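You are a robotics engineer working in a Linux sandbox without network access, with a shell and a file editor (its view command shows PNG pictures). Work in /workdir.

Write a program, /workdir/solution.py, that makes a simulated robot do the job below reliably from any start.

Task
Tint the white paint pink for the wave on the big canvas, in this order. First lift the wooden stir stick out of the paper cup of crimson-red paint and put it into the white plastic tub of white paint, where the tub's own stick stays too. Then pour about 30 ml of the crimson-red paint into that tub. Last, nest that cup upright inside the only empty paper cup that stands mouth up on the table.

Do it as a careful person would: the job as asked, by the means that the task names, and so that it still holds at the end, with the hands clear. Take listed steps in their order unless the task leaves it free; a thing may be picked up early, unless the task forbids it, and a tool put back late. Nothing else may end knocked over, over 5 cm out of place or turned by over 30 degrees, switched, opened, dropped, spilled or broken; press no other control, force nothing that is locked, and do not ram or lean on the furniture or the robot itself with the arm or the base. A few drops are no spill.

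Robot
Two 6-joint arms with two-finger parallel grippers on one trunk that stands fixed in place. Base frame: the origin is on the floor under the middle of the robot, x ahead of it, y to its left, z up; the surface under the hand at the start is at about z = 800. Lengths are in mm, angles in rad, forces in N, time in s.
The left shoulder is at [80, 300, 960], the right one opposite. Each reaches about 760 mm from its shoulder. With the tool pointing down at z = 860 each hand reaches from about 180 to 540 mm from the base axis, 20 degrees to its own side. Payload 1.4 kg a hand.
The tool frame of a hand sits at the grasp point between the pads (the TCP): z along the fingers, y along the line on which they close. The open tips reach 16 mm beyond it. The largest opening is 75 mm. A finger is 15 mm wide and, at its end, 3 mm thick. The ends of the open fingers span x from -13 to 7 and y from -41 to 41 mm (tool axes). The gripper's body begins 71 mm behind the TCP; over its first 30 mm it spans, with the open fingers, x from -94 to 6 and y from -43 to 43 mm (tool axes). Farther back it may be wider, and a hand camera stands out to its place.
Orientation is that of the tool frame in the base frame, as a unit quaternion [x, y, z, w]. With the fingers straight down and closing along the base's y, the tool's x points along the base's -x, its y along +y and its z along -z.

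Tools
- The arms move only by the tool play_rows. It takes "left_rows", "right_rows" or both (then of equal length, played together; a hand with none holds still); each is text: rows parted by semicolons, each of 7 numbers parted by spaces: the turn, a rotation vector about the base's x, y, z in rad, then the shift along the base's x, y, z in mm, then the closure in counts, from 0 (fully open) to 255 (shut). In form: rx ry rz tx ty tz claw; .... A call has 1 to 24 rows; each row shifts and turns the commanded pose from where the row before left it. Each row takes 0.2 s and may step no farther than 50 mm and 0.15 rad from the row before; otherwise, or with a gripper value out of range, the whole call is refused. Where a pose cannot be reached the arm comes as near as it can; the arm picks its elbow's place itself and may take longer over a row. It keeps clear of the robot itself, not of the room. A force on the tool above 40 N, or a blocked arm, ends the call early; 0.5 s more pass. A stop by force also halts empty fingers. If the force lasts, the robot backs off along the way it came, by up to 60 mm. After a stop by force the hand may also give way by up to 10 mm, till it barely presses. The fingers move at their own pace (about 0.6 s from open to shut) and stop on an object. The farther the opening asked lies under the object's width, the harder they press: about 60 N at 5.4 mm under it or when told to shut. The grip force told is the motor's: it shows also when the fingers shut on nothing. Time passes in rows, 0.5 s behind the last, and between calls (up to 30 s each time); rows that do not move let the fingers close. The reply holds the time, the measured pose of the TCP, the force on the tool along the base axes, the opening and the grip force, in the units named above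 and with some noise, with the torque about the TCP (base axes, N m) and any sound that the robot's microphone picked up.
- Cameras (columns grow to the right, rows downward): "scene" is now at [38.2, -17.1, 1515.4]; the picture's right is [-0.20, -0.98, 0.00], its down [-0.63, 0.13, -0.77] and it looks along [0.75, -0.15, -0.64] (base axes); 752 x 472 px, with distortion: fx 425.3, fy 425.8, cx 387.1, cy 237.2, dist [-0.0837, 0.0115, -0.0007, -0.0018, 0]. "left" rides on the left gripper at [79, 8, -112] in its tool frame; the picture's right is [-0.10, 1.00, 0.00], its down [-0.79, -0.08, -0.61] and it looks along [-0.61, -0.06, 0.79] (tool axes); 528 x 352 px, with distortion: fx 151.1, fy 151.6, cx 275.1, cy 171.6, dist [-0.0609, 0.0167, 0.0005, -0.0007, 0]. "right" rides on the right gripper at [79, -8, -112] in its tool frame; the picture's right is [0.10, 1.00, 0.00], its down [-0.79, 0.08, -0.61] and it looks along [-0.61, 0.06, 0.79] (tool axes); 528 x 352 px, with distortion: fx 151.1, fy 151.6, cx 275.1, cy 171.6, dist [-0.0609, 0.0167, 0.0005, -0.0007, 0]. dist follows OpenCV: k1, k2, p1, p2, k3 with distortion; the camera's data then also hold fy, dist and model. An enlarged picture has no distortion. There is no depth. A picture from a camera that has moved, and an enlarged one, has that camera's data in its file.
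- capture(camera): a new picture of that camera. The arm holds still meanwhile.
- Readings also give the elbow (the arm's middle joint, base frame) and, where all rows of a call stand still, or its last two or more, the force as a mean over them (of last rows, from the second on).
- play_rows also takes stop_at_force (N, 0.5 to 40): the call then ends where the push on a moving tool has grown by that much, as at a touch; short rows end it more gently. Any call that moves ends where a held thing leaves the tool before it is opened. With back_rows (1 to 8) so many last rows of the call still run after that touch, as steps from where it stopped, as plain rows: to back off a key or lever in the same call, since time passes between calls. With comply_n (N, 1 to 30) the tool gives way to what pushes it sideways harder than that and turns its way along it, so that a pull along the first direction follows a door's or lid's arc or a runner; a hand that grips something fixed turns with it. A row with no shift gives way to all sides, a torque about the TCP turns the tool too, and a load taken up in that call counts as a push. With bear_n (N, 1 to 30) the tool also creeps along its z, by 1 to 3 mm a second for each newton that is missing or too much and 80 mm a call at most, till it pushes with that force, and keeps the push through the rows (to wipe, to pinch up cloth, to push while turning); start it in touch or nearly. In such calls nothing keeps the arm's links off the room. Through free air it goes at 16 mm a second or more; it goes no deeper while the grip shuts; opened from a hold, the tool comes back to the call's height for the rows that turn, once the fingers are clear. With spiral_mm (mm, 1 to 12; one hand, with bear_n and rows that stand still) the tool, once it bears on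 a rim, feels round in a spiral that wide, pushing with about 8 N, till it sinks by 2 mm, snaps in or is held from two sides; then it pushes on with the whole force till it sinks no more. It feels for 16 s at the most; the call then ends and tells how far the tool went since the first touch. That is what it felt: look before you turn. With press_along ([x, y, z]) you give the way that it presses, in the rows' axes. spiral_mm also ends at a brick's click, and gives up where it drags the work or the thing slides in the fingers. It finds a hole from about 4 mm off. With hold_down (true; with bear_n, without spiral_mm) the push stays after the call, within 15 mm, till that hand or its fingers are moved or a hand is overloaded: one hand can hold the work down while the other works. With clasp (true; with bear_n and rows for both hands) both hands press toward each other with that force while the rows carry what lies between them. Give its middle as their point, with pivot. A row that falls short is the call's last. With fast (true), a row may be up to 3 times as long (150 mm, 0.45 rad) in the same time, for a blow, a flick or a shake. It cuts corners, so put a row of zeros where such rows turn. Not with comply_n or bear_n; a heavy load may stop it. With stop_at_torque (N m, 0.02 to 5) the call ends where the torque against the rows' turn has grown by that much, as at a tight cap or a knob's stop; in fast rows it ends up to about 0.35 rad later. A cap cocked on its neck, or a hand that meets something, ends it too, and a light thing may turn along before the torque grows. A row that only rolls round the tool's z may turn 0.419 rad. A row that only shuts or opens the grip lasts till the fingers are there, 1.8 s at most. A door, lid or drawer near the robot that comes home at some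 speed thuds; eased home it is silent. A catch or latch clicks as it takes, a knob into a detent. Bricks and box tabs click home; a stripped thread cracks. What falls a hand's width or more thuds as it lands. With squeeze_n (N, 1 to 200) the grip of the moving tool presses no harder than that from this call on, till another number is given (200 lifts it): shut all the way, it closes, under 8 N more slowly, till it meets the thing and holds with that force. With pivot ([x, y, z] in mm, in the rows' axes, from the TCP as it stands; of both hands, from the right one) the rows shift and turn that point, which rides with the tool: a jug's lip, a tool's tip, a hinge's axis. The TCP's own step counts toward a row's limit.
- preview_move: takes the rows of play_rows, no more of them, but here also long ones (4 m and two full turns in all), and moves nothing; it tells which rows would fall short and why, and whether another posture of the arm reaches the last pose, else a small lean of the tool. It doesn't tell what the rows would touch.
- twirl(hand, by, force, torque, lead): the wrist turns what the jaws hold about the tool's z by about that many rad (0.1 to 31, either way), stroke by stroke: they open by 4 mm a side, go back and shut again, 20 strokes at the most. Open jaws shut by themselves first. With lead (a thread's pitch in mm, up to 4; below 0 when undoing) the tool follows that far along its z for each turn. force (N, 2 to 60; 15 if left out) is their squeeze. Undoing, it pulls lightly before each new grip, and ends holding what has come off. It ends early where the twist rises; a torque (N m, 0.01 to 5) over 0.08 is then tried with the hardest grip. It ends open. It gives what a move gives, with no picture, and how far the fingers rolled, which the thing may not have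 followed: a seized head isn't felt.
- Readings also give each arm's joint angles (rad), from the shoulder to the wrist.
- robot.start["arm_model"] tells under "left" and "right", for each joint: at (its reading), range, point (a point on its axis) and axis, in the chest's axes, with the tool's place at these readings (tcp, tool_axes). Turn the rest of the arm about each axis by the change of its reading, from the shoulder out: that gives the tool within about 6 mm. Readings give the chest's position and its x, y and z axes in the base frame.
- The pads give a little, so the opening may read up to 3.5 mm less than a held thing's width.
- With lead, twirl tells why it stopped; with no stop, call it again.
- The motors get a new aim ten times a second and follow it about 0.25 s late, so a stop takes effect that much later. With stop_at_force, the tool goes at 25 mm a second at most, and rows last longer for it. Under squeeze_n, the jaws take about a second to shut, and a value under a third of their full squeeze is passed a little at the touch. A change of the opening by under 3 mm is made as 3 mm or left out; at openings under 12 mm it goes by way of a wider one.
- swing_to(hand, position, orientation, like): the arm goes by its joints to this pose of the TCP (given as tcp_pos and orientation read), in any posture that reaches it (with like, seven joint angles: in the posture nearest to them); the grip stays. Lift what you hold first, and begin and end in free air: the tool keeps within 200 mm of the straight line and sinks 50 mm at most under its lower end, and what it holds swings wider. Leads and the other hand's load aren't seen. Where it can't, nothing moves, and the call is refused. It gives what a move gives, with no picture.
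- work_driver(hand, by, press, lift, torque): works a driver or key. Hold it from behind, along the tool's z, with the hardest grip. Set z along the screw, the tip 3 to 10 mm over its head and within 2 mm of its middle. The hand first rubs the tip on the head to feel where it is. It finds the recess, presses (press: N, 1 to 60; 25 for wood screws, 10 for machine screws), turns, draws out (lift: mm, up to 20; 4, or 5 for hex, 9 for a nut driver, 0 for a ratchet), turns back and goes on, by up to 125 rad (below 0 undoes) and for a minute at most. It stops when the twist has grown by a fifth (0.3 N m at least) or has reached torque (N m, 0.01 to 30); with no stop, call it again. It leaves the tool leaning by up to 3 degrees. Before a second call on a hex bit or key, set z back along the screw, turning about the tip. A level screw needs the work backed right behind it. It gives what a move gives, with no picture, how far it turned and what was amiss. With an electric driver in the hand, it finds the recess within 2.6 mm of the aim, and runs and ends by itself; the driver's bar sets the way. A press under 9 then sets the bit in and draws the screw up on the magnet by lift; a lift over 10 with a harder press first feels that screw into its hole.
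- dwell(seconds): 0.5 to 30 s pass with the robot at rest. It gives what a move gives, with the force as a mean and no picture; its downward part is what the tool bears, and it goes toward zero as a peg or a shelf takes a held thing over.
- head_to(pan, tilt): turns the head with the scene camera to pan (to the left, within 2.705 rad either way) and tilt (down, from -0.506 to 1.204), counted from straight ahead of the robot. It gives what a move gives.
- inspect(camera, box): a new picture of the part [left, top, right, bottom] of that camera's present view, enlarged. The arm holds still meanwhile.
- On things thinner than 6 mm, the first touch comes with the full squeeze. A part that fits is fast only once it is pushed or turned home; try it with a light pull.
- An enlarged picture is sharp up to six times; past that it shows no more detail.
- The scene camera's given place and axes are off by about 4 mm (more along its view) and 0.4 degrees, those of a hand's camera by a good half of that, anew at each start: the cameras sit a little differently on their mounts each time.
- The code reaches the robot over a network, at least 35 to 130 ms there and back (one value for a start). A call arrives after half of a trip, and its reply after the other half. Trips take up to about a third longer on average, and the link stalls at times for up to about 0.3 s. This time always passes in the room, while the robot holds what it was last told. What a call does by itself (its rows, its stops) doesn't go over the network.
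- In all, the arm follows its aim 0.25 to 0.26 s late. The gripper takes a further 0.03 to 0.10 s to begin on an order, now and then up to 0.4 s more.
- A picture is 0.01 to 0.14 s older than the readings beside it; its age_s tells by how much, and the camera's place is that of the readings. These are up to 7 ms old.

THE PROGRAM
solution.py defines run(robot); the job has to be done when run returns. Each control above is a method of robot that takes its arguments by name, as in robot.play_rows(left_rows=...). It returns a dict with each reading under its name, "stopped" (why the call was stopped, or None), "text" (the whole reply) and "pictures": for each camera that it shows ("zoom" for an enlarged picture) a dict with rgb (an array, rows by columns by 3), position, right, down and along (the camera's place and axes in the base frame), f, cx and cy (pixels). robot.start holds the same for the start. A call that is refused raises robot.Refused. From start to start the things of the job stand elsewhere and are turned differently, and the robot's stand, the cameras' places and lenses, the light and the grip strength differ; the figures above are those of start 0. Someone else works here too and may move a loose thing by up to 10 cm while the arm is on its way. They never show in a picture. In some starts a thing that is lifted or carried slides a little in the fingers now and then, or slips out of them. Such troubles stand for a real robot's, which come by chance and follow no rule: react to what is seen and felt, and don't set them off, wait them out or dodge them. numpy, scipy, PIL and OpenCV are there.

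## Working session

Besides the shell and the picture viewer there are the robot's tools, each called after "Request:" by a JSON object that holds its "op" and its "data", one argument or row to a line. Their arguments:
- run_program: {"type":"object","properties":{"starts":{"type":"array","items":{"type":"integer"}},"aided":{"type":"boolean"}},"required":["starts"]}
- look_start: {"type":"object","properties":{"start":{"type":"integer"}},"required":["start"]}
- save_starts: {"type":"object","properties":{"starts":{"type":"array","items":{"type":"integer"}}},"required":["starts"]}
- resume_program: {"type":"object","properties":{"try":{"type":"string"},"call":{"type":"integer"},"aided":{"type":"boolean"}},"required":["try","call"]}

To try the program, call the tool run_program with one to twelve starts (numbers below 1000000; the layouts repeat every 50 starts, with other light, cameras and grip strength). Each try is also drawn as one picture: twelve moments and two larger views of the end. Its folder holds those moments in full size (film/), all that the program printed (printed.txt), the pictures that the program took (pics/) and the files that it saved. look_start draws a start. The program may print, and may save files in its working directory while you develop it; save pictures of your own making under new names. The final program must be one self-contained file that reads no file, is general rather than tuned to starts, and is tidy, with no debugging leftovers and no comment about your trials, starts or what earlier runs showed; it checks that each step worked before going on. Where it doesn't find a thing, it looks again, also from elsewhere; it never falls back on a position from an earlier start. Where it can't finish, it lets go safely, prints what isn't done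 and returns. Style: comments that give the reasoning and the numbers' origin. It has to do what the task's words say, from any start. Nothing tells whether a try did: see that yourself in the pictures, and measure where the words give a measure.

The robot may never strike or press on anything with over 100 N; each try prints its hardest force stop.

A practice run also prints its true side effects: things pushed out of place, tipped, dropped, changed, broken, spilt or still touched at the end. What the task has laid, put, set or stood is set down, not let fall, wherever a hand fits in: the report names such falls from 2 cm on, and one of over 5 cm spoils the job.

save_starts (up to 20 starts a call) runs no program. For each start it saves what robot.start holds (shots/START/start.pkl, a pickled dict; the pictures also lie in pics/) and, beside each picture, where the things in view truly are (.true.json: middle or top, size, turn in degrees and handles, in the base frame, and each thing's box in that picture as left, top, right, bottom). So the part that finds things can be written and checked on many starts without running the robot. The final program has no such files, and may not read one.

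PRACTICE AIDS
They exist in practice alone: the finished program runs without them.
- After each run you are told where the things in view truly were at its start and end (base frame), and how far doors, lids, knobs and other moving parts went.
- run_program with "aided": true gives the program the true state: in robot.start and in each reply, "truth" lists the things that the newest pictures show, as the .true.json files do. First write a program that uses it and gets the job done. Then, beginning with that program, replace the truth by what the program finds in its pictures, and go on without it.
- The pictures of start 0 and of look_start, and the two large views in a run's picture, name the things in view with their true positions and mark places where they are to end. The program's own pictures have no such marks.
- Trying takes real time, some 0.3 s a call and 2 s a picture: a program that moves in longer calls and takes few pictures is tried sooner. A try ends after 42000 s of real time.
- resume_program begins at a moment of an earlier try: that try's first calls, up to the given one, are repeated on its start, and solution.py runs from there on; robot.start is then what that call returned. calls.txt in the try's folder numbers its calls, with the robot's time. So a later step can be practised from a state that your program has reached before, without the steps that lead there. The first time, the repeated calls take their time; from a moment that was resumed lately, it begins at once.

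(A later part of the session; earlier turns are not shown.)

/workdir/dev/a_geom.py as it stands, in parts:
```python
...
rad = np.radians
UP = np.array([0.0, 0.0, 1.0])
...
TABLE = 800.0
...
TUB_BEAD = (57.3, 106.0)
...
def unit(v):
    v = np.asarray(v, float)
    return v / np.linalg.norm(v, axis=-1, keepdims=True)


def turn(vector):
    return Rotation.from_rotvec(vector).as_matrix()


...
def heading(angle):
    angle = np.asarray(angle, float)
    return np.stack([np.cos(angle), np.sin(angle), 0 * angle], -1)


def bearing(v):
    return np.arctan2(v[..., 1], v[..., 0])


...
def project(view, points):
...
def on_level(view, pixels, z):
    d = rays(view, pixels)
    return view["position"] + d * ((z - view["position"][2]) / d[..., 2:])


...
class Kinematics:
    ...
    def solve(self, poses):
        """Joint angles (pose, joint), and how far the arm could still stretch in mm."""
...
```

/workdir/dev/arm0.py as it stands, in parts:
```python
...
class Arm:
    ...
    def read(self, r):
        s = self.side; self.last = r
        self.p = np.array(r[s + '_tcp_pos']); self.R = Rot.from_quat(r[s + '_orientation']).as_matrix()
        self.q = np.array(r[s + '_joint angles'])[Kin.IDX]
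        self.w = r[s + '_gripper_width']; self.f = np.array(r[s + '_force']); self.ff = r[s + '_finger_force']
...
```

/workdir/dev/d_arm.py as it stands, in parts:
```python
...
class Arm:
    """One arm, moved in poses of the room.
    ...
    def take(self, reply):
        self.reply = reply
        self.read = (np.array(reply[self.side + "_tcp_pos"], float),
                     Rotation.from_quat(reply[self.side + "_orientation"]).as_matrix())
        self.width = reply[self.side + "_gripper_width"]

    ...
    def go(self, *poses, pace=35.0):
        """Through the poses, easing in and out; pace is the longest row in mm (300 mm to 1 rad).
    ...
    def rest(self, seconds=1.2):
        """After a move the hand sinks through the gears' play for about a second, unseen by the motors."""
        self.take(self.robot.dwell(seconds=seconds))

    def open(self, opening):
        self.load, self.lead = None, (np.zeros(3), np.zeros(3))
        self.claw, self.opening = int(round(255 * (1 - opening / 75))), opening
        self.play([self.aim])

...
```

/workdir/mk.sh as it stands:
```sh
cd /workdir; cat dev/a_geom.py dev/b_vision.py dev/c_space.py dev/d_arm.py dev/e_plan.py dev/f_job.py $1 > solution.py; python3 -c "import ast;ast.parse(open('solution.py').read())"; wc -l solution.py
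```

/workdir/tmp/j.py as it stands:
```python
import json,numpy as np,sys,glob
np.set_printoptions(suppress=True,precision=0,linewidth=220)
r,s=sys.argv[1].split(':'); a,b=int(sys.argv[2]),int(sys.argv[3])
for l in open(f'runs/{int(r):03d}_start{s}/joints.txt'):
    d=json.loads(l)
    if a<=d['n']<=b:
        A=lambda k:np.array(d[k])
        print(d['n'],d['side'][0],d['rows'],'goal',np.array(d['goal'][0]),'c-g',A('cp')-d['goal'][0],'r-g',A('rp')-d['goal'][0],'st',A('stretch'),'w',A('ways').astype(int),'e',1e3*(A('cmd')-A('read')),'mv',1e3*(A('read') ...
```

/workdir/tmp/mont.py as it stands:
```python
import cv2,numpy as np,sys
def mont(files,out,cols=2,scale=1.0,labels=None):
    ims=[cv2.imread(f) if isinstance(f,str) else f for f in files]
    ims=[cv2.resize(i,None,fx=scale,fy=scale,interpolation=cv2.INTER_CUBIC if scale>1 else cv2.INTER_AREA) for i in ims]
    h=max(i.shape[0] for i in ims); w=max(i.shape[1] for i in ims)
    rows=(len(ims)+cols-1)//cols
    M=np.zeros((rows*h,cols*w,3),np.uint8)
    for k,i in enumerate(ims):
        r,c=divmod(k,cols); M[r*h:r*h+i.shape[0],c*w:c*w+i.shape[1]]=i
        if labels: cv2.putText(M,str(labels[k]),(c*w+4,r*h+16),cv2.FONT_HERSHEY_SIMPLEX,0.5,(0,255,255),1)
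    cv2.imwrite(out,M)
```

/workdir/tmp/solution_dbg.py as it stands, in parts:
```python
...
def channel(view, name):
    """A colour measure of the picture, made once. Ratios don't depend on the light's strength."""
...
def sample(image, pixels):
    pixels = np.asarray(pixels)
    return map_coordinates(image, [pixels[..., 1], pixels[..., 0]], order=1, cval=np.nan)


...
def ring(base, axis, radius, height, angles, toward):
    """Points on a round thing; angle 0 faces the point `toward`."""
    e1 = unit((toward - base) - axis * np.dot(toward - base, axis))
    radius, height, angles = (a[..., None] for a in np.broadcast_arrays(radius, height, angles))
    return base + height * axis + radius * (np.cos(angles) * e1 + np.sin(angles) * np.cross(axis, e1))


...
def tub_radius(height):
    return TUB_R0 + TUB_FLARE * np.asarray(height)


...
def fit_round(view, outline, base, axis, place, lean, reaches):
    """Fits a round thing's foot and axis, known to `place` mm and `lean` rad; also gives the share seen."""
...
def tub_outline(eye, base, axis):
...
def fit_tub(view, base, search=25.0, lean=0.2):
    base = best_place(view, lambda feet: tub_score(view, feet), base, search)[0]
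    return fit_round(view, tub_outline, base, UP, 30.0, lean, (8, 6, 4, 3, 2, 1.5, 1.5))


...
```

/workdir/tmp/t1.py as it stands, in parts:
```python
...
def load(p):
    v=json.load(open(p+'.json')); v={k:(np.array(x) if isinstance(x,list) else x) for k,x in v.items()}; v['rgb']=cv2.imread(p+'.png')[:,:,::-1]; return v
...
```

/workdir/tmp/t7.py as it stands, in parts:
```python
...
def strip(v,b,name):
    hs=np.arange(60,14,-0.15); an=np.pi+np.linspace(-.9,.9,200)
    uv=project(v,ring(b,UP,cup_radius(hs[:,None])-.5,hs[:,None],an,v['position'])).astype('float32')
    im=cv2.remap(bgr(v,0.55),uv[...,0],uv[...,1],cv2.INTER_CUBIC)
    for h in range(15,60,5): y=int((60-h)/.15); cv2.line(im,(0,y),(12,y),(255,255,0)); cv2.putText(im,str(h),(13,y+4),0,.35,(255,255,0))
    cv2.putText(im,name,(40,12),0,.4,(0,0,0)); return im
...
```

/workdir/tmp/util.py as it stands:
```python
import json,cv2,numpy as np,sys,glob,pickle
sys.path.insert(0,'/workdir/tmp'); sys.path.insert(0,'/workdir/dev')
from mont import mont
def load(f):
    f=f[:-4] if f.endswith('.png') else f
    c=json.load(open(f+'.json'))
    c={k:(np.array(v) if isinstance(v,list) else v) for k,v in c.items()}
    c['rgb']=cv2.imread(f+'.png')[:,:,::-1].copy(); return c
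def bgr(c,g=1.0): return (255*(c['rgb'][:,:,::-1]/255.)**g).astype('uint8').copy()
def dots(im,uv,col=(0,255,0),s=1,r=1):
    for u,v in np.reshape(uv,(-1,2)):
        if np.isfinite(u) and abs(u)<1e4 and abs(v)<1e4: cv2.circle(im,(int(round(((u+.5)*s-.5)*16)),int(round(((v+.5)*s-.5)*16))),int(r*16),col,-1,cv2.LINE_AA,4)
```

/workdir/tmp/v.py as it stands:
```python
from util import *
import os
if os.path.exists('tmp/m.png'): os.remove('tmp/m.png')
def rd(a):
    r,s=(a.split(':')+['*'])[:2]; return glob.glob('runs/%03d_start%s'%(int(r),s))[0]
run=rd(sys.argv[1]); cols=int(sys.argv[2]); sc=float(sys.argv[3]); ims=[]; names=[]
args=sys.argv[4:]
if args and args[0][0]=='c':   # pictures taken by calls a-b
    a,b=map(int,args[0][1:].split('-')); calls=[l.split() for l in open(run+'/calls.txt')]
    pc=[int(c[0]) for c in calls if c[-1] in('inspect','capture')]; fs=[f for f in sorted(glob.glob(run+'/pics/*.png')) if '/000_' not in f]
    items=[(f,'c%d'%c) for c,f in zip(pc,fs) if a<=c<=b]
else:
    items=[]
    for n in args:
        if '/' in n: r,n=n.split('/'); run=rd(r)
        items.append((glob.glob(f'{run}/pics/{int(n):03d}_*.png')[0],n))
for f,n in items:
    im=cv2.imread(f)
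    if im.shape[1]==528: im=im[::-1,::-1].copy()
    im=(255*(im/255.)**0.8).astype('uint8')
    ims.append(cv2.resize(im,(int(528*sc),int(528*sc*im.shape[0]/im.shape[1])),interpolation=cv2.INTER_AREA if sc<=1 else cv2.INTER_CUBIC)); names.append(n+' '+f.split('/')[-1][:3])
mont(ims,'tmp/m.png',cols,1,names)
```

```bash
cd /workdir; grep -v NOTE runs/045_start53/log.txt | cut -c1-200 | awk '$1>=150 && $1<=180'; python3 tmp/j.py 045:53 150 180 | grep " l "; python3 tmp/v.py 045:53 3 0.7 c155-178
```

```text
154    weak fit_round 0.13
154   sight [21.9 28.6  2.5] ax [-2.5 -4.7] off [ -5.6   5.5 -27.4] twist [ 2.2  5.5 -0.2] tcp-base [-114.4   39.8  202.6]
155   load cup [55.9 -0.1 31.7] [ -0.  -26.6] w 59.5
157 reach l [715.5  76.1 974.1] az2 p26 miss [-0.1 -0.9 -0.6] tw [-0.2 -0.  -0.6] lead [ 2.1 -0.6  6.2] slack 9
159    weak fit_round 0.4
159   sight [ 8.2 -9.7  4.4] ax [-0.7  1.5] off [-11.7  10.8 -31.2] twist [ 3.7  6.2 -0.1] tcp-base [-35.6   3.6 169.8]
160 reach l [734.9  76.8 953.5] az2 p21 miss [2.2 1.3 1.6] tw [ 0.  -0.3 -0. ] lead [ 2.1 -0.6  6.2] slack 5
162   sight [ 7.1 -0.2  4.1] ax [-0.9  0.1] off [-16.4  10.7 -35.1] twist [ 3.8  7.1 -0.1] tcp-base [-12.7   0.5 151. ]
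165 STOPPED stopped in row 4 (left hand): the force on the tool passed its limit at 40 N (the readings are from after the stop); the commanded pose is now the measured one
165 TROUBLE 165 stopped in row 4 (left hand): the force on the tool passed its limit at 40 N (the readings are from after the stop); the commanded pose is now the measured one
166 shut l 59.8 [732.4  78.  893.5] az3 p25
169 STOPPED stopped in row 3 (left hand): the force on the tool passed its limit at 40 N (the readings are from after the stop); the commanded pose is now the measured one
169 TROUBLE 169 stopped in row 3 (left hand): the force on the tool passed its limit at 40 N (the readings are from after the stop); the commanded pose is now the measured one
170 shut l 60.1 [ 692.7   90.5 1029.9] az2 p25
172 STOPPED stopped in row 3 (left hand): the force on the tool passed its limit at 40 N (the readings are from after the stop); the commanded pose is now the measured one
172 TROUBLE 172 stopped in row 3 (left hand): the force on the tool passed its limit at 40 N (the readings are from after the stop); the commanded pose is now the measured one
173 shut l 60.1 [ 691.1   92.7 1030.2] az3 p26
175 STOPPED stopped in row 3 (left hand): the force on the tool passed its limit at 40 N (the readings are from after the stop); the commanded pose is now the measured one
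175 TROUBLE 175 stopped in row 3 (left hand): the force on the tool passed its limit at 40 N (the readings are from after the stop); the commanded pose is now the measured one
176 shut l 60.1 [ 688.5   93.4 1014.6] az3 p28
178 STOPPED stopped in row 7 (left hand): the force on the tool passed its limit at 40 N (the readings are from after the stop); the commanded pose is now the measured one
178 TROUBLE 178 stopped in row 7 (left hand): the force on the tool passed its limit at 40 N (the readings are from after the stop); the commanded pose is now the measured one
179 shut l 60.1 [684.4  94.8 995.5] az4 p31
150 l 15 goal [ 475.  262. 1054.] c-g [ 5. -2.  5.] r-g [-1.  0. -5.] st [215. 220.] w [-1  1 -1 -1  1 -1] e [ -7.   7. -23. -10.   4.  -2.] mv [-727.  493. -124. -468.  361. -190.] 
151 l 15 goal [ 637.  112. 1034.] c-g [ 2. -4. -2.] r-g [-1. -0. -4.] st [82. 85.] w [-1  1 -1  1 -1  1] e [ -1.  12. -24.   6. -12.   4.] mv [-235.  739. -754.  -13.  -77.   67.] 
156 l 18 goal [ 703.   79. 1008.] c-g [ 2. -2. -0.] r-g [-1. -0. -1.] st [28. 31.] w [-1  1 -1  1  1 -1] e [ -3.  20. -35.  10.   7.  -4.] mv [-138.  343. -476.  127.  522. -173.] 
157 l 18 goal [ 721.   71. 1002.] c-g [ 2. -2. -1.] r-g [-0. -1. -1.] st [6. 9.] w [-1  1 -1  1  1 -1] e [ -3.  32. -60.  30.  13.  -7.] mv [ -29.  188. -326.  146.  130.  -44.] 
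160 l 9 goal [747.  66. 985.] c-g [4. 2. 1.] r-g [2. 1. 2.] st [4. 5.] w [ 1  1 -1 -1  1  1] e [  2.  12. -16.  -5.   2.   1.] mv [   8.  122.  -87. -148.   13.   24.] 
163 l 5 goal [753.  66. 961.] c-g [ 3.  2. -7.] r-g [ 0.  2. -8.] st [5. 6.] w [ 1  1  1 -1  1 -1] e [  2.  16. -32.   7.   1.  -5.] mv [  5.  45.  30. -58.  -2.  -4.] 
164 l 3 goal [753.  66. 961.] c-g [ 3.  1. 21.] r-g [ 1. -0. 17.] st [4. 6.] w [ 1 -1 -1  1  1 -1] e [  2.  12. -34.  12.   2.  -5.] mv [ -2. -28. -10.  -1.  -1.  -1.] 
166 l 1 goal [753.  66. 961.] c-g [ -6.   2. -35.] r-g [ -4.   1. -32.] st [5. 6.] w [ 1  1 -1  1  1 -1] e [-1.  4. -4. 12.  4. -1.] mv [  1.  -4.   4. -12.  -4.   1.] 
168 l 19 goal [ 709.   80. 1042.] c-g [-1. -3. 15.] r-g [ 3. -2. 30.] st [9. 6.] w [-1 -1 -1  1  1 -1] e [ -4. -22.  77. -27.   7.  -3.] mv [  -7. -280.    6.  233.    1.   -4.] 
170 l 1 goal [ 699.   90. 1072.] c-g [ 10. -10. -35.] r-g [ 10. -10.  -7.] st [5. 5.] w [ 1 -1  1 -1  1 -1] e [ 1. 34.  0. 27. -2. -0.] mv [ -1. -34.  -0. -27.   2.   0.] 
173 l 1 goal [ 698.   84. 1065.] c-g [10. -3.  6.] r-g [10. -2.  0.] st [4. 4.] w [ 1 -1  1 -1  1 -1] e [ -2.   1. -13.  -2.   3.  -1.] mv [ 2. -1. 13.  2. -3.  1.] 
176 l 1 goal [ 696.   86. 1065.] c-g [  8.  -3. -13.] r-g [  9.  -3. -16.] st [5. 5.] w [ 1 -1  1 -1  1 -1] e [ 0. -7.  4.  2. -2. -0.] mv [-0.  7. -4. -2.  2.  0.] 
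179 l 1 goal [ 694.   86. 1050.] c-g [  6.  -2. -16.] r-g [  7.  -2. -19.] st [5. 6.] w [ 1 -1  1 -1  1 -1] e [ 0. -2. -9. 11. -0.  0.] mv [ -0.   2.   9. -11.   0.  -0.] 
```

View /workdir/tmp/m.png

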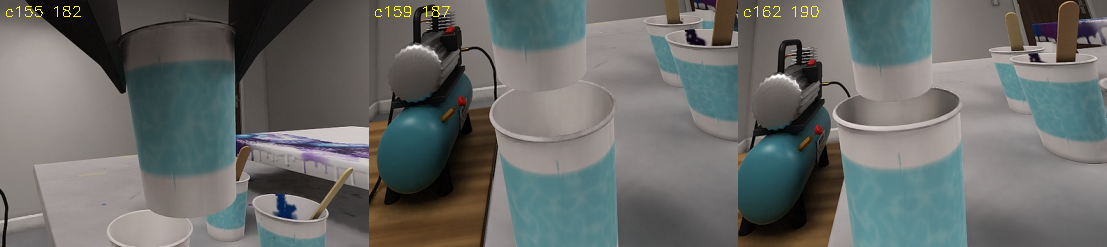

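```bash
cd /workdir && cat dev/a_geom.py dev/b_vision.py dev/c_space.py dev/d_arm.py > solution.py && cat >> solution.py <<'EOF'

import pickle
np.set_printoptions(suppress=True, precision=0, linewidth=200)
def cup(r):
    return np.array([t for t in r['truth'] if isinstance(t, dict) and t.get('name') == 'magenta paint cup'][0]['centre'])
class R:
    def __init__(s, r): s.r = r; s.start = pickle.load(open('/workdir/shots/53/start.pkl', 'rb'))
    def __getattr__(s, k): return getattr(s.r, k)
def run(robot):
    arm = Arm(R(robot), 'left'); arm.take(robot.dwell(seconds=1)); arm.command = arm.aim = arm.read; arm.claw = 255; K = arm.kinematics
    axes = arm.read[1]; p0 = arm.read[0]
    out = heading(bearing(p0 - K.swivel))
    def at(slack, z):
        P = [(p0 * [1, 1, 0] + z * UP + d * out, axes) for d in np.arange(-200, 200, 0.25)]
        return P[np.argmin(np.abs(K.solve(P)[1] - slack))]
    def move(tag, *goal):
        try: arm.go(*goal, pace=10); s = ''
        except Trouble as t: s = 'STOP'
        a = arm.reply; arm.rest(1.5); b = arm.reply
        print(tag, s, 'creep', cup(a) - cup(b), 'r-g', arm.read[0] - goal[-1][0], 'rest', cup(b) - arm.read[0], 'sl %.1f' % K.solve([arm.read])[1][0], 'F', np.array(a['left_force']))
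    move('up', at(70, 1100))
    for s in (14, 10, 8, 6.5, 5):
        move('out %s' % s, at(s, 1100))
        move('  dn', at(s, 1080)); move('  dn', at(s, 1060)); move('  up', at(s, 1065)); move('  up', at(s, 1080), at(s, 1100))
EOF
```

```text
(no output)
```

Request:
{"op": "resume_program", "data": {
  "try": "039_start53",
  "call": 159,
  "aided": true
}}

```text
start 53: the program ran to its end; ended at 309 s after 54 calls; force stops 0; side effects: magenta cup is still touched; picture: runs/046_start53/film.png
truly, at the start (base frame, mm): magenta stir stick middle [625.0, -112.0, 867.0], turned 148.0 degrees; white paint tub middle [460.0, -185.0, 854.0], turned 90.0 degrees; magenta paint cup middle [643.0, -123.0, 839.0], turned 90.0 degrees; empty paper cup middle [759.0, 79.0, 839.0], turned -49.0 degrees; white stir stick middle [457.0, -176.0, 861.0], turned 109.0 degrees; upturned paper cup middle [604.0, -228.0, 839.0], turned -50.0 degrees; airbrush trigger middle [462.0, -35.0, 811.0], slid to -0.0 (shut 0.0, open 3.0); airbrush middle [472.0, -8.0, 808.0], turned 179.0 degrees; blue stir stick middle [708.0, -68.0, 867.0], turned -173.0 degrees; blue paint cup middle [729.0, -66.0, 839.0], turned 90.0 degrees; large wet canvas middle [800.0, -500.0, 893.0], turned 90.0 degrees
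truly, at the end (base frame, mm): magenta stir stick middle [469.0, -165.0, 865.0], turned 130.0 degrees; white paint tub middle [460.0, -185.0, 854.0], turned 90.0 degrees; magenta paint cup middle [686.0, 84.0, 1029.0], turned 100.0 degrees; empty paper cup middle [759.0, 79.0, 839.0], turned -49.0 degrees; blue stir stick middle [707.0, -66.0, 866.0], turned -176.0 degrees; blue paint cup middle [729.0, -66.0, 839.0], turned 90.0 degrees; violet stir stick middle [834.0, -82.0, 867.0], turned 167.0 degrees; white stir stick middle [457.0, -177.0, 862.0], turned 110.0 degrees; violet paint cup middle [855.0, -87.0, 839.0], turned 90.0 degrees; airbrush middle [472.0, -8.0, 808.0], turned 179.0 degrees; airbrush trigger middle [462.0, -35.0, 811.0], slid to -0.0 (shut 0.0, open 3.0); purple stir stick middle [939.0, -105.0, 866.0], turned 154.0 degrees; upturned paper cup middle [604.0, -228.0, 839.0], turned -50.0 degrees; purple paint cup middle [959.0, -114.0, 839.0], turned 90.0 degrees
truly, parts that move: airbrush trigger slides from 0 (shut) to 3 (open) mm: -0 at the start, -0 to -0 on the way, -0 at the end
up  creep [0. 0. 0.] r-g [  1.  -0. -15.] rest [ 15.   1. -53.] sl 72.2 F [ 4. -2.  0.]
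out 14  creep [0. 0. 0.] r-g [  2.   1. -11.] rest [ 12.   3. -54.] sl 14.3 F [-8.  3. -5.]
  dn  creep [0. 0. 0.] r-g [ 3.  1. -9.] rest [ 13.   4. -54.] sl 13.8 F [-1.  0.  0.]
  dn  creep [0. 0. 0.] r-g [  1.   2. -17.] rest [ 12.   4. -54.] sl 15.0 F [-4.  1. -1.]
  up  creep [0. 0. 1.] r-g [ 1.  1. -7.] rest [ 12.   5. -56.] sl 12.7 F [14. -4.  4.]
  up  creep [ 0.  0. -1.] r-g [  2.   1. -14.] rest [ 12.   4. -56.] sl 13.6 F [-3.  1. -5.]
out 10  creep [0. 0. 1.] r-g [  2.   1. -14.] rest [ 11.   5. -56.] sl 10.2 F [ 4. -2.  3.]
  dn  creep [0. 0. 0.] r-g [ 3.  1. -6.] rest [ 11.   4. -55.] sl 9.8 F [ 2. -2.  2.]
  dn  creep [0. 0. 0.] r-g [  1.   0. -19.] rest [ 11.   6. -55.] sl 11.9 F [-10.   4.  -4.]
  up  creep [0. 0. 0.] r-g [ 1.  0. -7.] rest [ 11.   5. -57.] sl 10.4 F [ 9. -3.  4.]
  up  creep [0. 0. 0.] r-g [  1.  -0. -12.] rest [ 11.   5. -57.] sl 9.9 F [ 9. -4.  1.]
out 8  creep [0. 0. 0.] r-g [ 2. -0. -8.] rest [ 10.   5. -56.] sl 8.2 F [-8.  2. -4.]
  dn  creep [0. 0. 0.] r-g [  4.  -1. -15.] rest [  9.   6. -57.] sl 8.1 F [ 9. -4.  4.]
  dn  creep [0. 0. 0.] r-g [  3.  -1. -11.] rest [  8.   6. -57.] sl 7.5 F [ 2. -1.  2.]
  up  creep [ 0.  0. -2.] r-g [ -0.  -0. -19.] rest [  9.   6. -58.] sl 9.2 F [16. -5.  2.]
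  up  creep [ 0.  0. -1.] r-g [  1.  -1. -10.] rest [ 11.   5. -57.] sl 8.8 F [-2.  1. -4.]
out 6.5  creep [0. 0. 0.] r-g [  1.  -1. -13.] rest [  9.   6. -57.] sl 7.0 F [-2.  1. -2.]
  dn  creep [ 0.  0. -8.] r-g [ 3. -2. -5.] rest [  7.   7. -58.] sl 6.0 F [-9.  3. -4.]
  dn  creep [0. 0. 4.] r-g [  3.  -2. -22.] rest [  6.   7. -58.] sl 6.2 F [12. -3.  3.]
  up  creep [ 0. -1.  0.] r-g [ -0.   0. -22.] rest [  6.   6. -58.] sl 6.9 F [11. -3.  2.]
  up  creep [ 0.  0. -1.] r-g [  1.  -1. -15.] rest [  9.   5. -58.] sl 6.7 F [ 0.  1. -2.]
out 5  creep [ 0.  0. -1.] r-g [-0. -1. -5.] rest [  9.   5. -58.] sl 6.3 F [-2. -0. -1.]
  dn  creep [0. 0. 0.] r-g [ 3. -2. -8.] rest [  7.   6. -58.] sl 6.0 F [-10.   3.  -4.]
  dn  creep [1. 0. 4.] r-g [  4.  -2. -26.] rest [  3.   8. -60.] sl 5.0 F [14. -5.  4.]
  up  creep [0. 0. 2.] r-g [ -1.  -0. -11.] rest [  5.   7. -60.] sl 5.0 F [15. -5.  3.]
  up  creep [0. 0. 0.] r-g [  1.  -1. -12.] rest [  8.   5. -59.] sl 5.8 F [10. -4.  3.]
```

```bash
cd /workdir && for s in 67 68; do grep -v NOTE runs/045_start$s/log.txt | cut -c1-160 | grep -B40 "meter" | grep -v survey | tail -32; done; grep -v NOTE runs/045_start52/log.txt | cut -c1-200 | grep -B8 -A8 TROUBLE
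```

```text
 90 reach l [ 401.5 -140.7 1011.1] az-72 p27 miss [-0.1  0.8 -0.9] tw [0.1 0.1 0.1] lead [ 1.5 -2.7 11.2] slack 105
 92    weak fit_round 0.78
 92   sight [ 4.4 -4.6  0.5] ax [-1.2  1.4] off [ 6.7  1.5 -4.9] twist [1.6 1.1 0. ] tcp-base [-17.4  -6.3 209.9]
 93 reach l [ 401.5 -140.7  993.1] az-72 p27 miss [-0.6  0.2 -1.3] tw [-0.   0.   0.3] lead [ 1.5 -2.7 11.2] slack 122
 95    weak fit_round 0.79
 95   sight [-0.9  0.6  0.9] ax [ 0.3 -0.5] off [ 6.6  2.6 -5.8] twist [1.1 0.8 0. ] tcp-base [-17.7  -4.9 190.6]
 96   load cup [56.2  1.1 33.3] [ -0.4 -28.1] w 61.2
 98    weak fit_round 0.74
100    weak fit_round 0.75
102    weak fit_round 0.73
104    weak fit_round 0.77
106    weak fit_round 0.73
108    weak fit_round 0.72
110    weak fit_round 0.7
112    weak fit_round 0.73
114    weak fit_round 0.71
116    weak fit_round 0.73
118    weak fit_round 0.74
120    weak fit_round 0.73
122    weak fit_round 0.71
124    weak fit_round 0.72
126    weak fit_round 0.7
128    weak fit_round 0.7
130    weak fit_round 0.72
132    weak fit_round 0.69
134    weak fit_round 0.7
136    weak fit_round 0.7
138    weak fit_round 0.7
140    weak fit_round 0.73
142    weak fit_round 0.74
144    weak fit_round 0.7
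144 meter: paint 104 poured 0 tilt 65.4 (nom 59.5) true None 0 -7 -7 -6 -5 -7 -6 1 -2 0 6 9 14 15 16 20 25 26 29 29 29 29 30 32
 95    weak fit_round 0.78
 99    weak fit_round 0.72
101    weak fit_round 0.7
103    weak fit_round 0.72
105    weak fit_round 0.74
107    weak fit_round 0.68
109    weak fit_round 0.66
111    weak fit_round 0.66
113    weak fit_round 0.75
115    weak fit_round 0.76
117    weak fit_round 0.73
119    weak fit_round 0.74
121    weak fit_round 0.74
123    weak fit_round 0.74
125    weak fit_round 0.74
127    weak fit_round 0.72
127 meter: paint 108 poured 0 tilt 58.0 (nom 58.4) true None 0 -1 1 1 8 3 6 8 11 18 23 24 27 28 28 28 32
134   load cup [55.2 -0.1 32.1] [  0.  -27.3] w 58.8
137   load cup [55.1  0.2 31.9] [  0.3 -28.1] w 58.8
138 reach l [ 401.4 -138.6 1007.6] az-75 p26 miss [-0.   0.2 -1.3] tw [-0.  -0.1  0.2] lead [ 0.5 -2.4  8.3] slack 109
140   sight [-1.1  1.  -0.1] ax [ 0.7 -0.2] off [  8.4   8.8 -13.3] twist [ 2.8 -2.6  0.1] tcp-base [-17.7  -7.  205.9]
141 reach l [ 401.4 -138.6  989.6] az-75 p26 miss [-0.6  0.  -1.1] tw [-0.1 -0.1 -0.2] lead [ 0.5 -2.4  8.3] slack 114
143    weak fit_round 0.74
143   sight [-0.4  0.3  0.3] ax [ 0.6 -0.8] off [  6.7  11.2 -13.7] twist [ 2.  -3.2  0.1] tcp-base [-18.6  -4.4 187.8]
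144   load cup [54.4  0.2 31.9] [ -0.3 -28.6] w 58.8
146    weak fit_round 0.78
148    weak fit_round 0.77
150    weak fit_round 0.73
152    weak fit_round 0.72
154    weak fit_round 0.73
156    weak fit_round 0.69
156 meter: paint 108 poured 24 tilt 58.0 (nom 58.4) true None 0 -1 -1 0 2 6
161    weak fit_round 0.78
163    weak fit_round 0.75
165    weak fit_round 0.75
167    weak fit_round 0.79
169    weak fit_round 0.78
171    weak fit_round 0.77
173    weak fit_round 0.77
173 meter: paint 102 poured 0 tilt 61.1 (nom 59.9) true None 0 -1 0 -2 -1 0 -1 4 5 9 11 15 15 22 23 25 28 29 30 32
175 TROUBLE 175 the left arm does not reach so far
176 shut l 59.2 [ 519.5 -173.3 1000. ] az-33 p26
186 survey [('empty', [712.0, 93.0], [], 25.1, 0), ('other', [776.0, -62.0], [182.0], 24.4, 0), ('other', [437.0, 587.0], [], None, 0), ('other', [902.0, -82.0], [166.0], 41.2, 0), ('tub', [506.0, -18
186 poured 29.2
186 survey [('empty', [712.0, 93.0], [], 25.1, 0), ('other', [776.0, -62.0], [182.0], 24.4, 0), ('other', [437.0, 587.0], [], None, 0), ('other', [902.0, -82.0], [166.0], 41.2, 0), ('tub', [506.0, -18
186 survey [('empty', [712.0, 93.0], [], 25.1, 0), ('other', [776.0, -62.0], [182.0], 24.4, 0), ('other', [437.0, 587.0], [], None, 0), ('other', [902.0, -82.0], [166.0], 41.2, 0), ('tub', [506.0, -18
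187   load cup [53.2 -2.2 37.3] [  1.3 -34.7] w 59.0
192   sight [-9.6 -5.3 -2.9] ax [0.2 0.6] off [-5.9  7.2  1.7] twist [-2.5  0.1 -0. ] tcp-base [-69.5  28.3 211.4]
193   load cup [53.4 -1.8 36.8] [  1.4 -35.4] w 59.0
```

```bash
cd /workdir && sh mk.sh dev/z_dbg.py && cat > tmp/cr.py <<'EOF'
from util import *
for _f in ('a_geom','b_vision'): exec(open(f'/workdir/dev/{_f}.py').read())
import re
def seq(run):
    """meter pictures of a run: list of lists"""
    calls=[l.split() for l in open(run+'/calls.txt')]
    pc=[int(c[0]) for c in calls if c[-1] in('inspect','capture')]; fs=[f for f in sorted(glob.glob(run+'/pics/*.png')) if '/000_' not in f]
    F=dict(zip(pc,fs)); out=[]
    for l in open(run+'/log.txt'):
        m=re.match(r'\s*(\d+) meter: paint (\d+) poured (\d+) tilt (\S+) \(nom (\S+)\) true \S+ (.*)',l)
        if m:
            n=len(m[6].split()); last=int(m[1]); out.append(([F[c] for c in pc if c<=last][-n:],l.strip()))
    return out
def fit(v):
    # the saved camera is the read one: find the tub anew
    c=np.array([v['cx'],v['cy']]); mid=np.array(v['rgb'].shape[1::-1])/2
    p=on_level(v,mid,TABLE+85+10)
    return fit_tub(v,p-85*UP,35,0.1)
if __name__=='__main__':
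    run=sys.argv[1]; fs,l=seq(run)[0]; print(l)
    v=load(fs[0]); b,ax,s=fit(v); print(b,ax,s)
    ims=[]; prof=[]
    for f in fs:
        v=load(f); b,ax2,s=fit_round(v,tub_outline,b,ax,30.,1e-4,(4,3,2,1.5,1.5))
        hs=np.arange(55,78,0.1)[:,None]; an=np.pi+np.linspace(-0.9,0.9,200)
        P=ring(b,ax,tub_radius(hs)-0.5,hs,an,v['position']); im=np.stack([sample(v['rgb'][:,:,k].astype(float),project(v,P)) for k in (2,1,0)],-1)[::-1]
        im=np.nan_to_num(im); m=np.median(im); ims.append(np.clip((im-m)*4+140,0,255).astype('uint8'))
    mont(ims,'tmp/m.png',8,1,[str(i) for i in range(len(ims))])
    a=cv2.imread('tmp/m.png'); o=np.hstack([cv2.imread(fs[i]) for i in (0,1,len(fs)-1)]); W=max(a.shape[1],o.shape[1]); pad=lambda x:np.pad(x,((0,0),(0,W-x.shape[1]),(0,0)))
    cv2.imwrite('tmp/m.png',np.vstack([pad(o),pad(a)]))
EOF
python3 tmp/cr.py runs/045_start67
```

```text
1660 solution.py
144 meter: paint 104 poured 0 tilt 65.4 (nom 59.5) true None 0 -7 -7 -6 -5 -7 -6 1 -2 0 6 9 14 15 16 20 25 26 29 29 29 29 30 32
[ 412.33468563 -135.92161696  806.67599514] [-0.00203674  0.00864892  0.99996052] 0.8440366972477065
```

View /workdir/tmp/m.png

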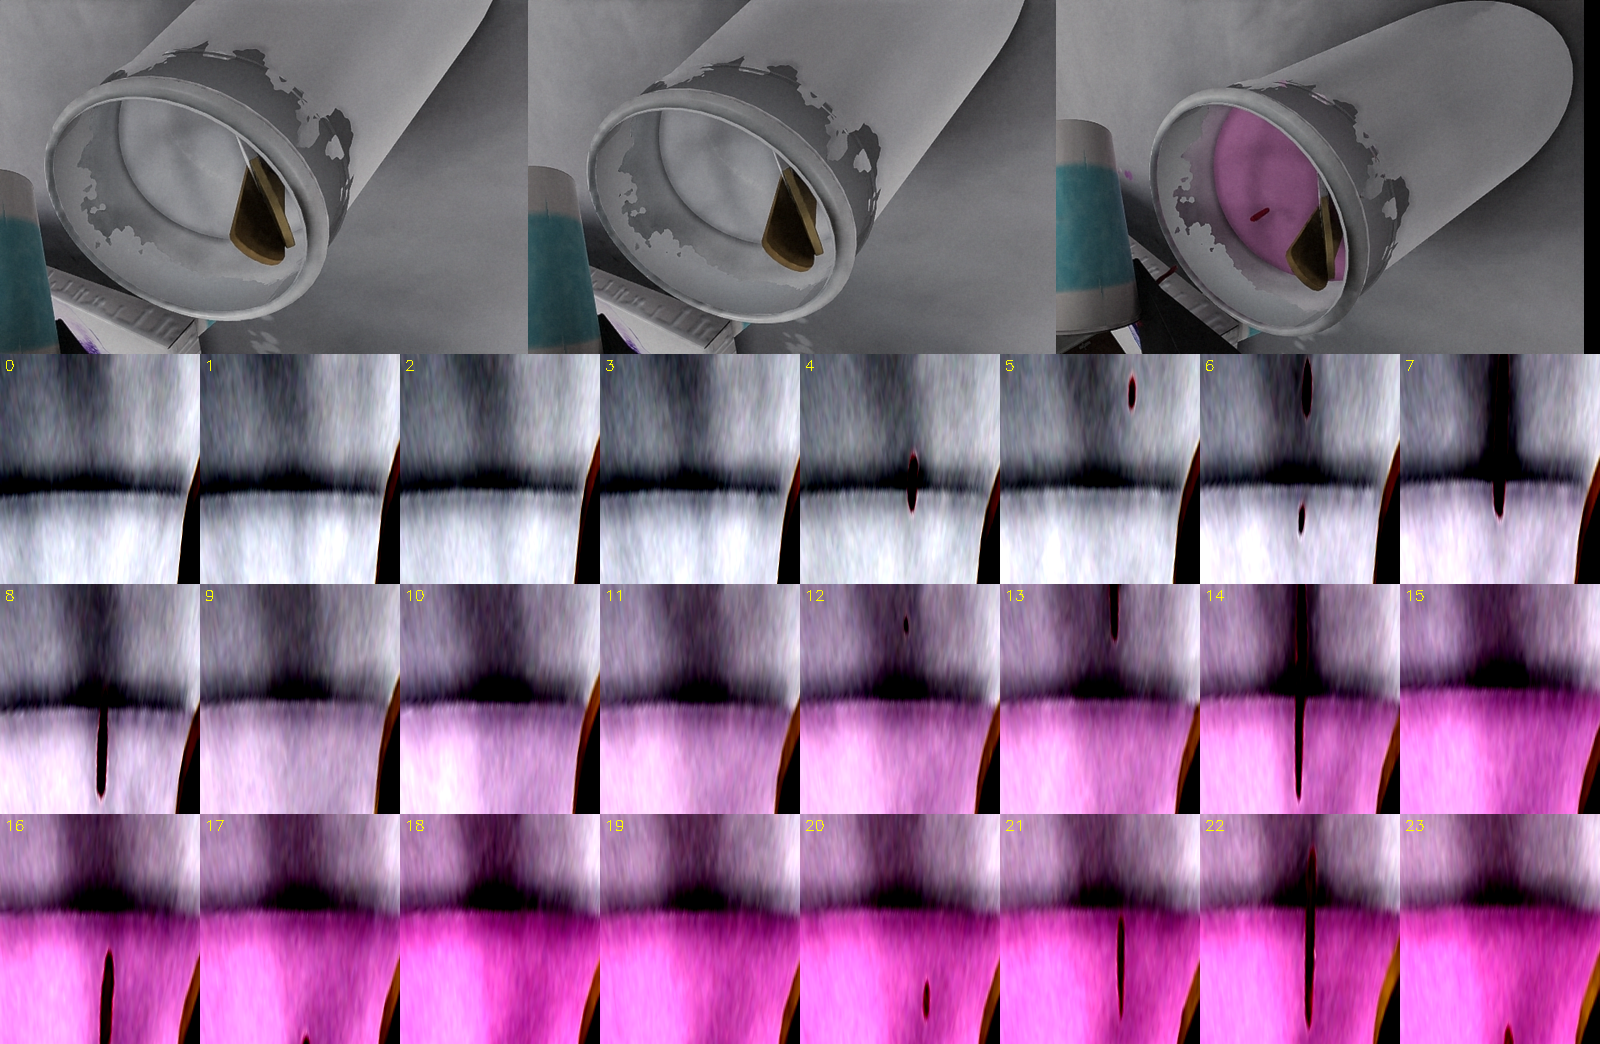

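```bash
cd /workdir && nproc && cat > tmp/ds.py <<'EOF'
from cr import *
import pickle
out=[]
for run in sorted(glob.glob('runs/03[7-9]_start*')+glob.glob('runs/04[5-9]_start*')+glob.glob('runs/0[5-9]*_start*')):
    try: S=seq(run)
    except Exception as e: continue
    if not S: continue
    lines=open(run+'/log.txt').read().split('\n'); k=0; tw=None
    for i,l in enumerate(lines):
        m=re.search(r'sight.*twist \[(.*?)\]',l)
        if m: tw=np.array(m[1].split(),float)
        if ' meter: ' in l:
            m=re.match(r'\s*(\d+) meter: paint (\d+) poured (\d+) tilt (\S+) \(nom (\S+)\) true \S+ (.*)',l)
            nxt=next((re.search(r'poured (\S+)',x)[1] for x in lines[i+1:] if ' poured ' in x),None)
            fs=S[k][0]; k+=1
            if nxt is None: continue
            ax=turn(rad(tw)).T@UP; v=load(fs[0]); b,a2,s=fit(v)
            out.append(dict(run=run[5:],fs=fs,ax=ax,b=b+40*a2-40*ax,paint=float(m[2]),before=float(m[3]),tilt=float(m[4]),nom=float(m[5]),online=np.array(m[6].split(),float),head=float(nxt)-float(m[3])))
pickle.dump(out,open('tmp/pours.pkl','wb')); print(len(out))
EOF
python3 tmp/ds.py; cat > tmp/ev.py <<'EOF'
from util import *
for _f in ('a_geom','b_vision','e_plan'): exec(open(f'/workdir/dev/{_f}.py').read())
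from scipy.signal import savgol_filter
from multiprocessing import Pool
D=pickle.load(open('tmp/pours.pkl','rb'))
R=(4,3,2,1.5,1.5)
def rim(eye,b,a): return tub_outline(eye,b,a)[:1]
def rim2(eye,b,a):
    an=np.linspace(0,2*np.pi,160,endpoint=False); p=ring(b,a,*TUB_BEAD,an,eye)
    return [(p,unit(p-b-TUB_BEAD[1]*a),'light',3.2,0.03)]
V={'now':lambda v,b,a:fit_round(v,tub_outline,b,a,30.,1e-4,R),
   'free':lambda v,b,a:fit_round(v,tub_outline,b,a,30.,0.02,R),
   'rim':lambda v,b,a:fit_round(v,rim2,b,a,30.,1e-4,R),
   'rimfree':lambda v,b,a:fit_round(v,rim2,b,a,30.,0.02,R)}
def cre(v,b,a,near):
    hs=near+np.arange(-5,6,0.1); P=ring(b,a,tub_radius(hs[:,None])-0.5,hs[:,None],np.pi+np.linspace(-0.6,0.6,61),v['position'])
    red=np.nanmedian(sample(channel(v,'red light'),project(v,P)),1); d=gaussian_filter1d(red,12,order=2)[30:-30]
    return hs[30+d.argmax()]
def one(d):
    vs=[load(f) for f in d['fs']]; res={}
    for k,f in V.items():
        b,L=d['b'],[]; near=64.5+d['before']/7.9
        for v in vs:
            b,a,s=f(v,b,d['ax']); near=cre(v,b,a,near); L.append(near); b=b+100*a-100*d['ax']
        res[k]=np.array(L)
    return res
if __name__=='__main__':
    with Pool(2) as p: out=p.map(one,D)
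    pickle.dump(out,open('tmp/ev.pkl','wb'))
    for k in V:
        rough=[];err=[]
        for d,r in zip(D,out):
            g=7.9*r[k]
            if len(g)<9: continue
            rough.append(np.std(g-savgol_filter(g,7,2))); err.append(savgol_filter(g,7,1)[-1]-np.median(g[:3])-d['head'])
        print(k,'rough %.2f max %.2f  err %.1f sd %.2f range %.1f %.1f'%(np.mean(rough),max(rough),np.mean(err),np.std(err),min(err),max(err)))
    print('tilt', np.polyfit([d['tilt']-d['nom'] for d in D if d['before']==0],[d['head'] for d in D if d['before']==0],1))
EOF
export OMP_NUM_THREADS=1 OPENBLAS_NUM_THREADS=1; time python3 tmp/ev.py
```

```text
2
43
now rough 1.26 max 6.46  err 6.6 sd 14.61 range -6.6 67.8
free rough 1.22 max 7.30  err 3.5 sd 12.69 range -24.8 53.6
rim rough 1.20 max 6.38  err -2.1 sd 15.91 range -73.2 21.9
rimfree rough 2.40 max 6.25  err -1.2 sd 21.48 range -68.7 54.7
tilt [ 1.40307165 28.5374735 ]
real	1m11.473s
user	2m7.816s
sys	0m1.677s
```

```bash
cd /workdir && cat > tmp/ev2.py <<'EOF'
from util import *
from scipy.signal import savgol_filter
np.set_printoptions(suppress=True,precision=0,linewidth=220)
D=pickle.load(open('tmp/pours.pkl','rb')); O=pickle.load(open('tmp/ev.pkl','rb'))
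for d,r in zip(D,O):
    s=''
    for k in r:
        g=7.9*r[k]
        if len(g)>=9: s+=' %s L0 %.1f r%.1f e%5.1f'%(k,np.median(r[k][:3]),np.std(g-savgol_filter(g,7,2)),savgol_filter(g,7,1)[-1]-np.median(g[:3])-d['head'])
    print(d['run'][:3]+d['run'][9:].rjust(4),'head %.0f on %.0f dt %4.1f'%(d['head'],d['online'][-1],d['tilt']-d['nom']),s)
EOF
python3 tmp/ev2.py
```

```text
037  32 head 32 on 29 dt  3.7  now L0 65.0 r0.7 e -3.6 free L0 64.4 r1.2 e  7.2 rim L0 64.9 r0.7 e  6.0 rimfree L0 62.6 r3.6 e 11.8
037  50 head 22 on 25 dt -4.7  now L0 64.8 r1.4 e  1.4 free L0 64.9 r1.9 e -2.4 rim L0 64.8 r1.2 e  1.4 rimfree L0 64.0 r2.3 e -1.1
037  50 head 6 on 8 dt  0.4  now L0 67.7 r0.8 e  0.2 free L0 68.1 r1.2 e -1.5 rim L0 67.7 r0.9 e  0.3 rimfree L0 67.7 r1.0 e -1.8
037  60 head 28 on 28 dt -1.2  now L0 65.1 r3.4 e 22.0 free L0 66.0 r2.4 e-16.8 rim L0 65.7 r2.0 e 18.5 rimfree L0 68.0 r6.0 e-62.0
037  65 head 25 on 29 dt -2.8  now L0 63.6 r0.9 e  5.1 free L0 63.5 r0.7 e  7.0 rim L0 63.5 r1.1 e  5.7 rimfree L0 62.9 r1.6 e  9.3
037  70 head 29 on 28 dt  2.6  now L0 64.4 r0.5 e -0.8 free L0 64.6 r0.6 e  2.1 rim L0 64.5 r0.5 e  2.4 rimfree L0 64.0 r0.8 e  5.4
037  71 head 27 on 29 dt  0.2  now L0 63.7 r0.5 e  1.0 free L0 64.1 r0.6 e -1.0 rim L0 63.5 r0.5 e -0.3 rimfree L0 62.9 r1.4 e -7.3
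037  79 head 20 on 28 dt -4.6  now L0 64.7 r0.8 e  6.9 free L0 64.9 r0.6 e  3.3 rim L0 64.0 r0.9 e -0.6 rimfree L0 64.7 r0.8 e  1.5
037  79 head 11 on 7 dt  0.9  now L0 66.9 r0.4 e -4.1 free L0 67.1 r0.3 e -2.8 rim L0 67.0 r0.4 e -6.0 rimfree L0 66.1 r1.2 e -1.9
037  83 head 27 on 29 dt -2.2  now L0 64.0 r0.3 e  3.6 free L0 64.0 r0.3 e  3.7 rim L0 64.0 r0.2 e  2.5 rimfree L0 63.3 r0.8 e -2.5
037  87 head 25 on 28 dt -1.6  now L0 63.7 r0.5 e  4.2 free L0 63.8 r0.5 e  5.1 rim L0 63.7 r0.5 e  5.2 rimfree L0 63.2 r0.9 e  2.3
037  88 head 27 on 29 dt -0.1  now L0 63.9 r0.5 e  2.1 free L0 64.0 r0.5 e  3.1 rim L0 63.8 r0.3 e  3.2 rimfree L0 63.4 r0.9 e -0.5
038 104 head 29 on 30 dt -2.1  now L0 64.8 r0.7 e  2.7 free L0 64.6 r0.7 e  4.3 rim L0 64.8 r0.9 e  4.0 rimfree L0 64.3 r1.1 e  2.6
038 110 head 26 on 27 dt  0.1  now L0 64.0 r1.1 e -0.8 free L0 64.4 r0.6 e  3.3 rim L0 64.4 r0.6 e  0.1 rimfree L0 63.5 r4.9 e  5.8
038 120 head 26 on 30 dt -1.6  now L0 63.9 r0.5 e  3.8 free L0 64.1 r0.6 e  4.3 rim L0 64.0 r0.7 e  3.0 rimfree L0 63.2 r1.4 e  2.5
038 137 head 26 on 28 dt -2.2  now L0 64.3 r0.6 e  3.2 free L0 64.4 r0.7 e  2.5 rim L0 64.4 r0.7 e  4.4 rimfree L0 64.1 r1.6 e-18.2
038 138 head 24 on 27 dt -1.0  now L0 64.0 r0.7 e  3.5 free L0 64.1 r0.5 e  2.4 rim L0 63.9 r0.6 e  4.2 rimfree L0 63.5 r0.6 e -0.2
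038 138 head 4 on 5 dt  0.8 
038  70 head 27 on 29 dt -3.4  now L0 64.1 r1.0 e  5.5 free L0 64.2 r1.0 e  4.8 rim L0 64.0 r1.2 e  7.3 rimfree L0 62.8 r2.7 e  5.2
039 160 head 32 on 32 dt  1.3  now L0 64.1 r0.5 e -1.0 free L0 64.0 r0.5 e -1.0 rim L0 64.0 r1.5 e -3.7 rimfree L0 63.3 r0.5 e -3.7
039 170 head 32 on 34 dt -1.1  now L0 63.9 r0.7 e  0.8 free L0 64.1 r0.7 e  0.9 rim L0 63.4 r1.0 e  0.6 rimfree L0 63.6 r2.7 e -0.6
039 187 head 28 on 32 dt  0.1  now L0 63.6 r0.5 e  6.6 free L0 63.9 r0.8 e  4.3 rim L0 63.5 r0.4 e  5.2 rimfree L0 63.0 r0.8 e -2.7
039 188 head 30 on 32 dt  2.6  now L0 63.7 r0.6 e  2.5 free L0 63.8 r0.5 e  3.1 rim L0 63.7 r1.0 e -1.7 rimfree L0 63.1 r0.9 e  0.3
039  51 head 24 on 31 dt -1.6  now L0 63.8 r1.0 e  8.5 free L0 63.9 r0.4 e  3.1 rim L0 63.9 r0.4 e  0.9 rimfree L0 63.3 r1.5 e -0.4
039  51 head 6 on 5 dt -1.6 
039  53 head 32 on 32 dt  1.4  now L0 62.7 r6.5 e 16.4 free L0 70.2 r7.3 e  7.5 rim L0 62.5 r4.5 e-28.0 rimfree L0 66.6 r6.3 e-68.7
039  55 head 28 on 32 dt -1.0  now L0 64.5 r0.7 e  3.8 free L0 64.7 r0.6 e  3.9 rim L0 63.9 r0.6 e  3.2 rimfree L0 64.6 r1.5 e  3.8
039  56 head 34 on 33 dt  2.6  now L0 63.8 r0.7 e  0.2 free L0 64.3 r0.4 e -1.5 rim L0 64.2 r0.5 e -6.5 rimfree L0 63.1 r4.6 e-22.3
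039  57 head 32 on 31 dt  1.4  now L0 64.4 r0.6 e  0.2 free L0 64.5 r0.7 e  0.5 rim L0 64.6 r0.4 e -0.7 rimfree L0 70.3 r4.2 e 54.7
039  58 head 31 on 30 dt  2.2  now L0 65.2 r0.8 e -1.1 free L0 65.0 r0.9 e -2.6 rim L0 65.2 r0.8 e  3.1 rimfree L0 65.4 r3.0 e  7.4
039  59 head 28 on 31 dt -1.0  now L0 64.1 r0.4 e  2.9 free L0 64.2 r0.4 e  3.0 rim L0 64.1 r0.6 e  1.1 rimfree L0 61.3 r1.3 e  2.4
039  61 head 31 on 32 dt  2.6  now L0 63.5 r1.6 e -0.9 free L0 64.1 r0.5 e  0.3 rim L0 63.6 r0.5 e -2.3 rimfree L0 63.1 r1.7 e  2.0
045  52 head 29 on 32 dt  1.2  now L0 64.5 r0.7 e  3.7 free L0 64.7 r0.6 e  1.4 rim L0 64.6 r0.6 e -0.5 rimfree L0 70.3 r3.8 e 35.2
045  53 head 30 on 32 dt  0.2  now L0 63.8 r4.3 e 23.3 free L0 64.4 r5.7 e-24.8 rim L0 63.5 r5.5 e-73.2 rimfree L0 65.9 r6.0 e 24.1
045  54 head 28 on 33 dt  0.2  now L0 64.2 r0.8 e  3.7 free L0 64.4 r0.5 e  1.1 rim L0 64.3 r0.6 e -0.2 rimfree L0 63.3 r2.5 e  4.0
045  62 head 27 on 31 dt  0.2  now L0 64.2 r0.8 e  1.6 free L0 64.5 r1.0 e  1.9 rim L0 64.6 r0.7 e  3.3 rimfree L0 70.3 r3.3 e 33.1
045  63 head 28 on 31 dt -1.3  now L0 63.7 r0.4 e  2.7 free L0 64.1 r0.7 e  3.0 rim L0 63.8 r0.4 e  3.0 rimfree L0 63.3 r1.5 e -2.9
045  64 head 32 on 32 dt  1.4  now L0 66.1 r3.7 e 67.8 free L0 68.1 r3.3 e 52.5 rim L0 68.0 r5.0 e-48.3 rimfree L0 69.6 r2.9 e-44.4
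045  66 head 32 on 32 dt  1.3  now L0 67.4 r6.5 e 62.4 free L0 67.4 r5.8 e 53.6 rim L0 67.4 r6.4 e 21.9 rimfree L0 70.3 r5.7 e-26.3
045  67 head 42 on 32 dt  5.9  now L0 64.8 r1.4 e -6.6 free L0 64.8 r1.2 e -0.4 rim L0 65.2 r1.8 e-24.2 rimfree L0 64.2 r2.8 e  1.8
045  68 head 24 on 32 dt -0.4  now L0 63.9 r1.2 e  7.8 free L0 64.8 r0.8 e  0.4 rim L0 64.1 r0.5 e -0.5 rimfree L0 64.5 r0.9 e -0.9
045  68 head 11 on 6 dt -0.4 
045  70 head 28 on 32 dt  1.4  now L0 64.1 r0.7 e  4.0 free L0 64.4 r0.7 e  2.7 rim L0 64.0 r0.6 e  2.9 rimfree L0 63.1 r3.7 e  5.2
```

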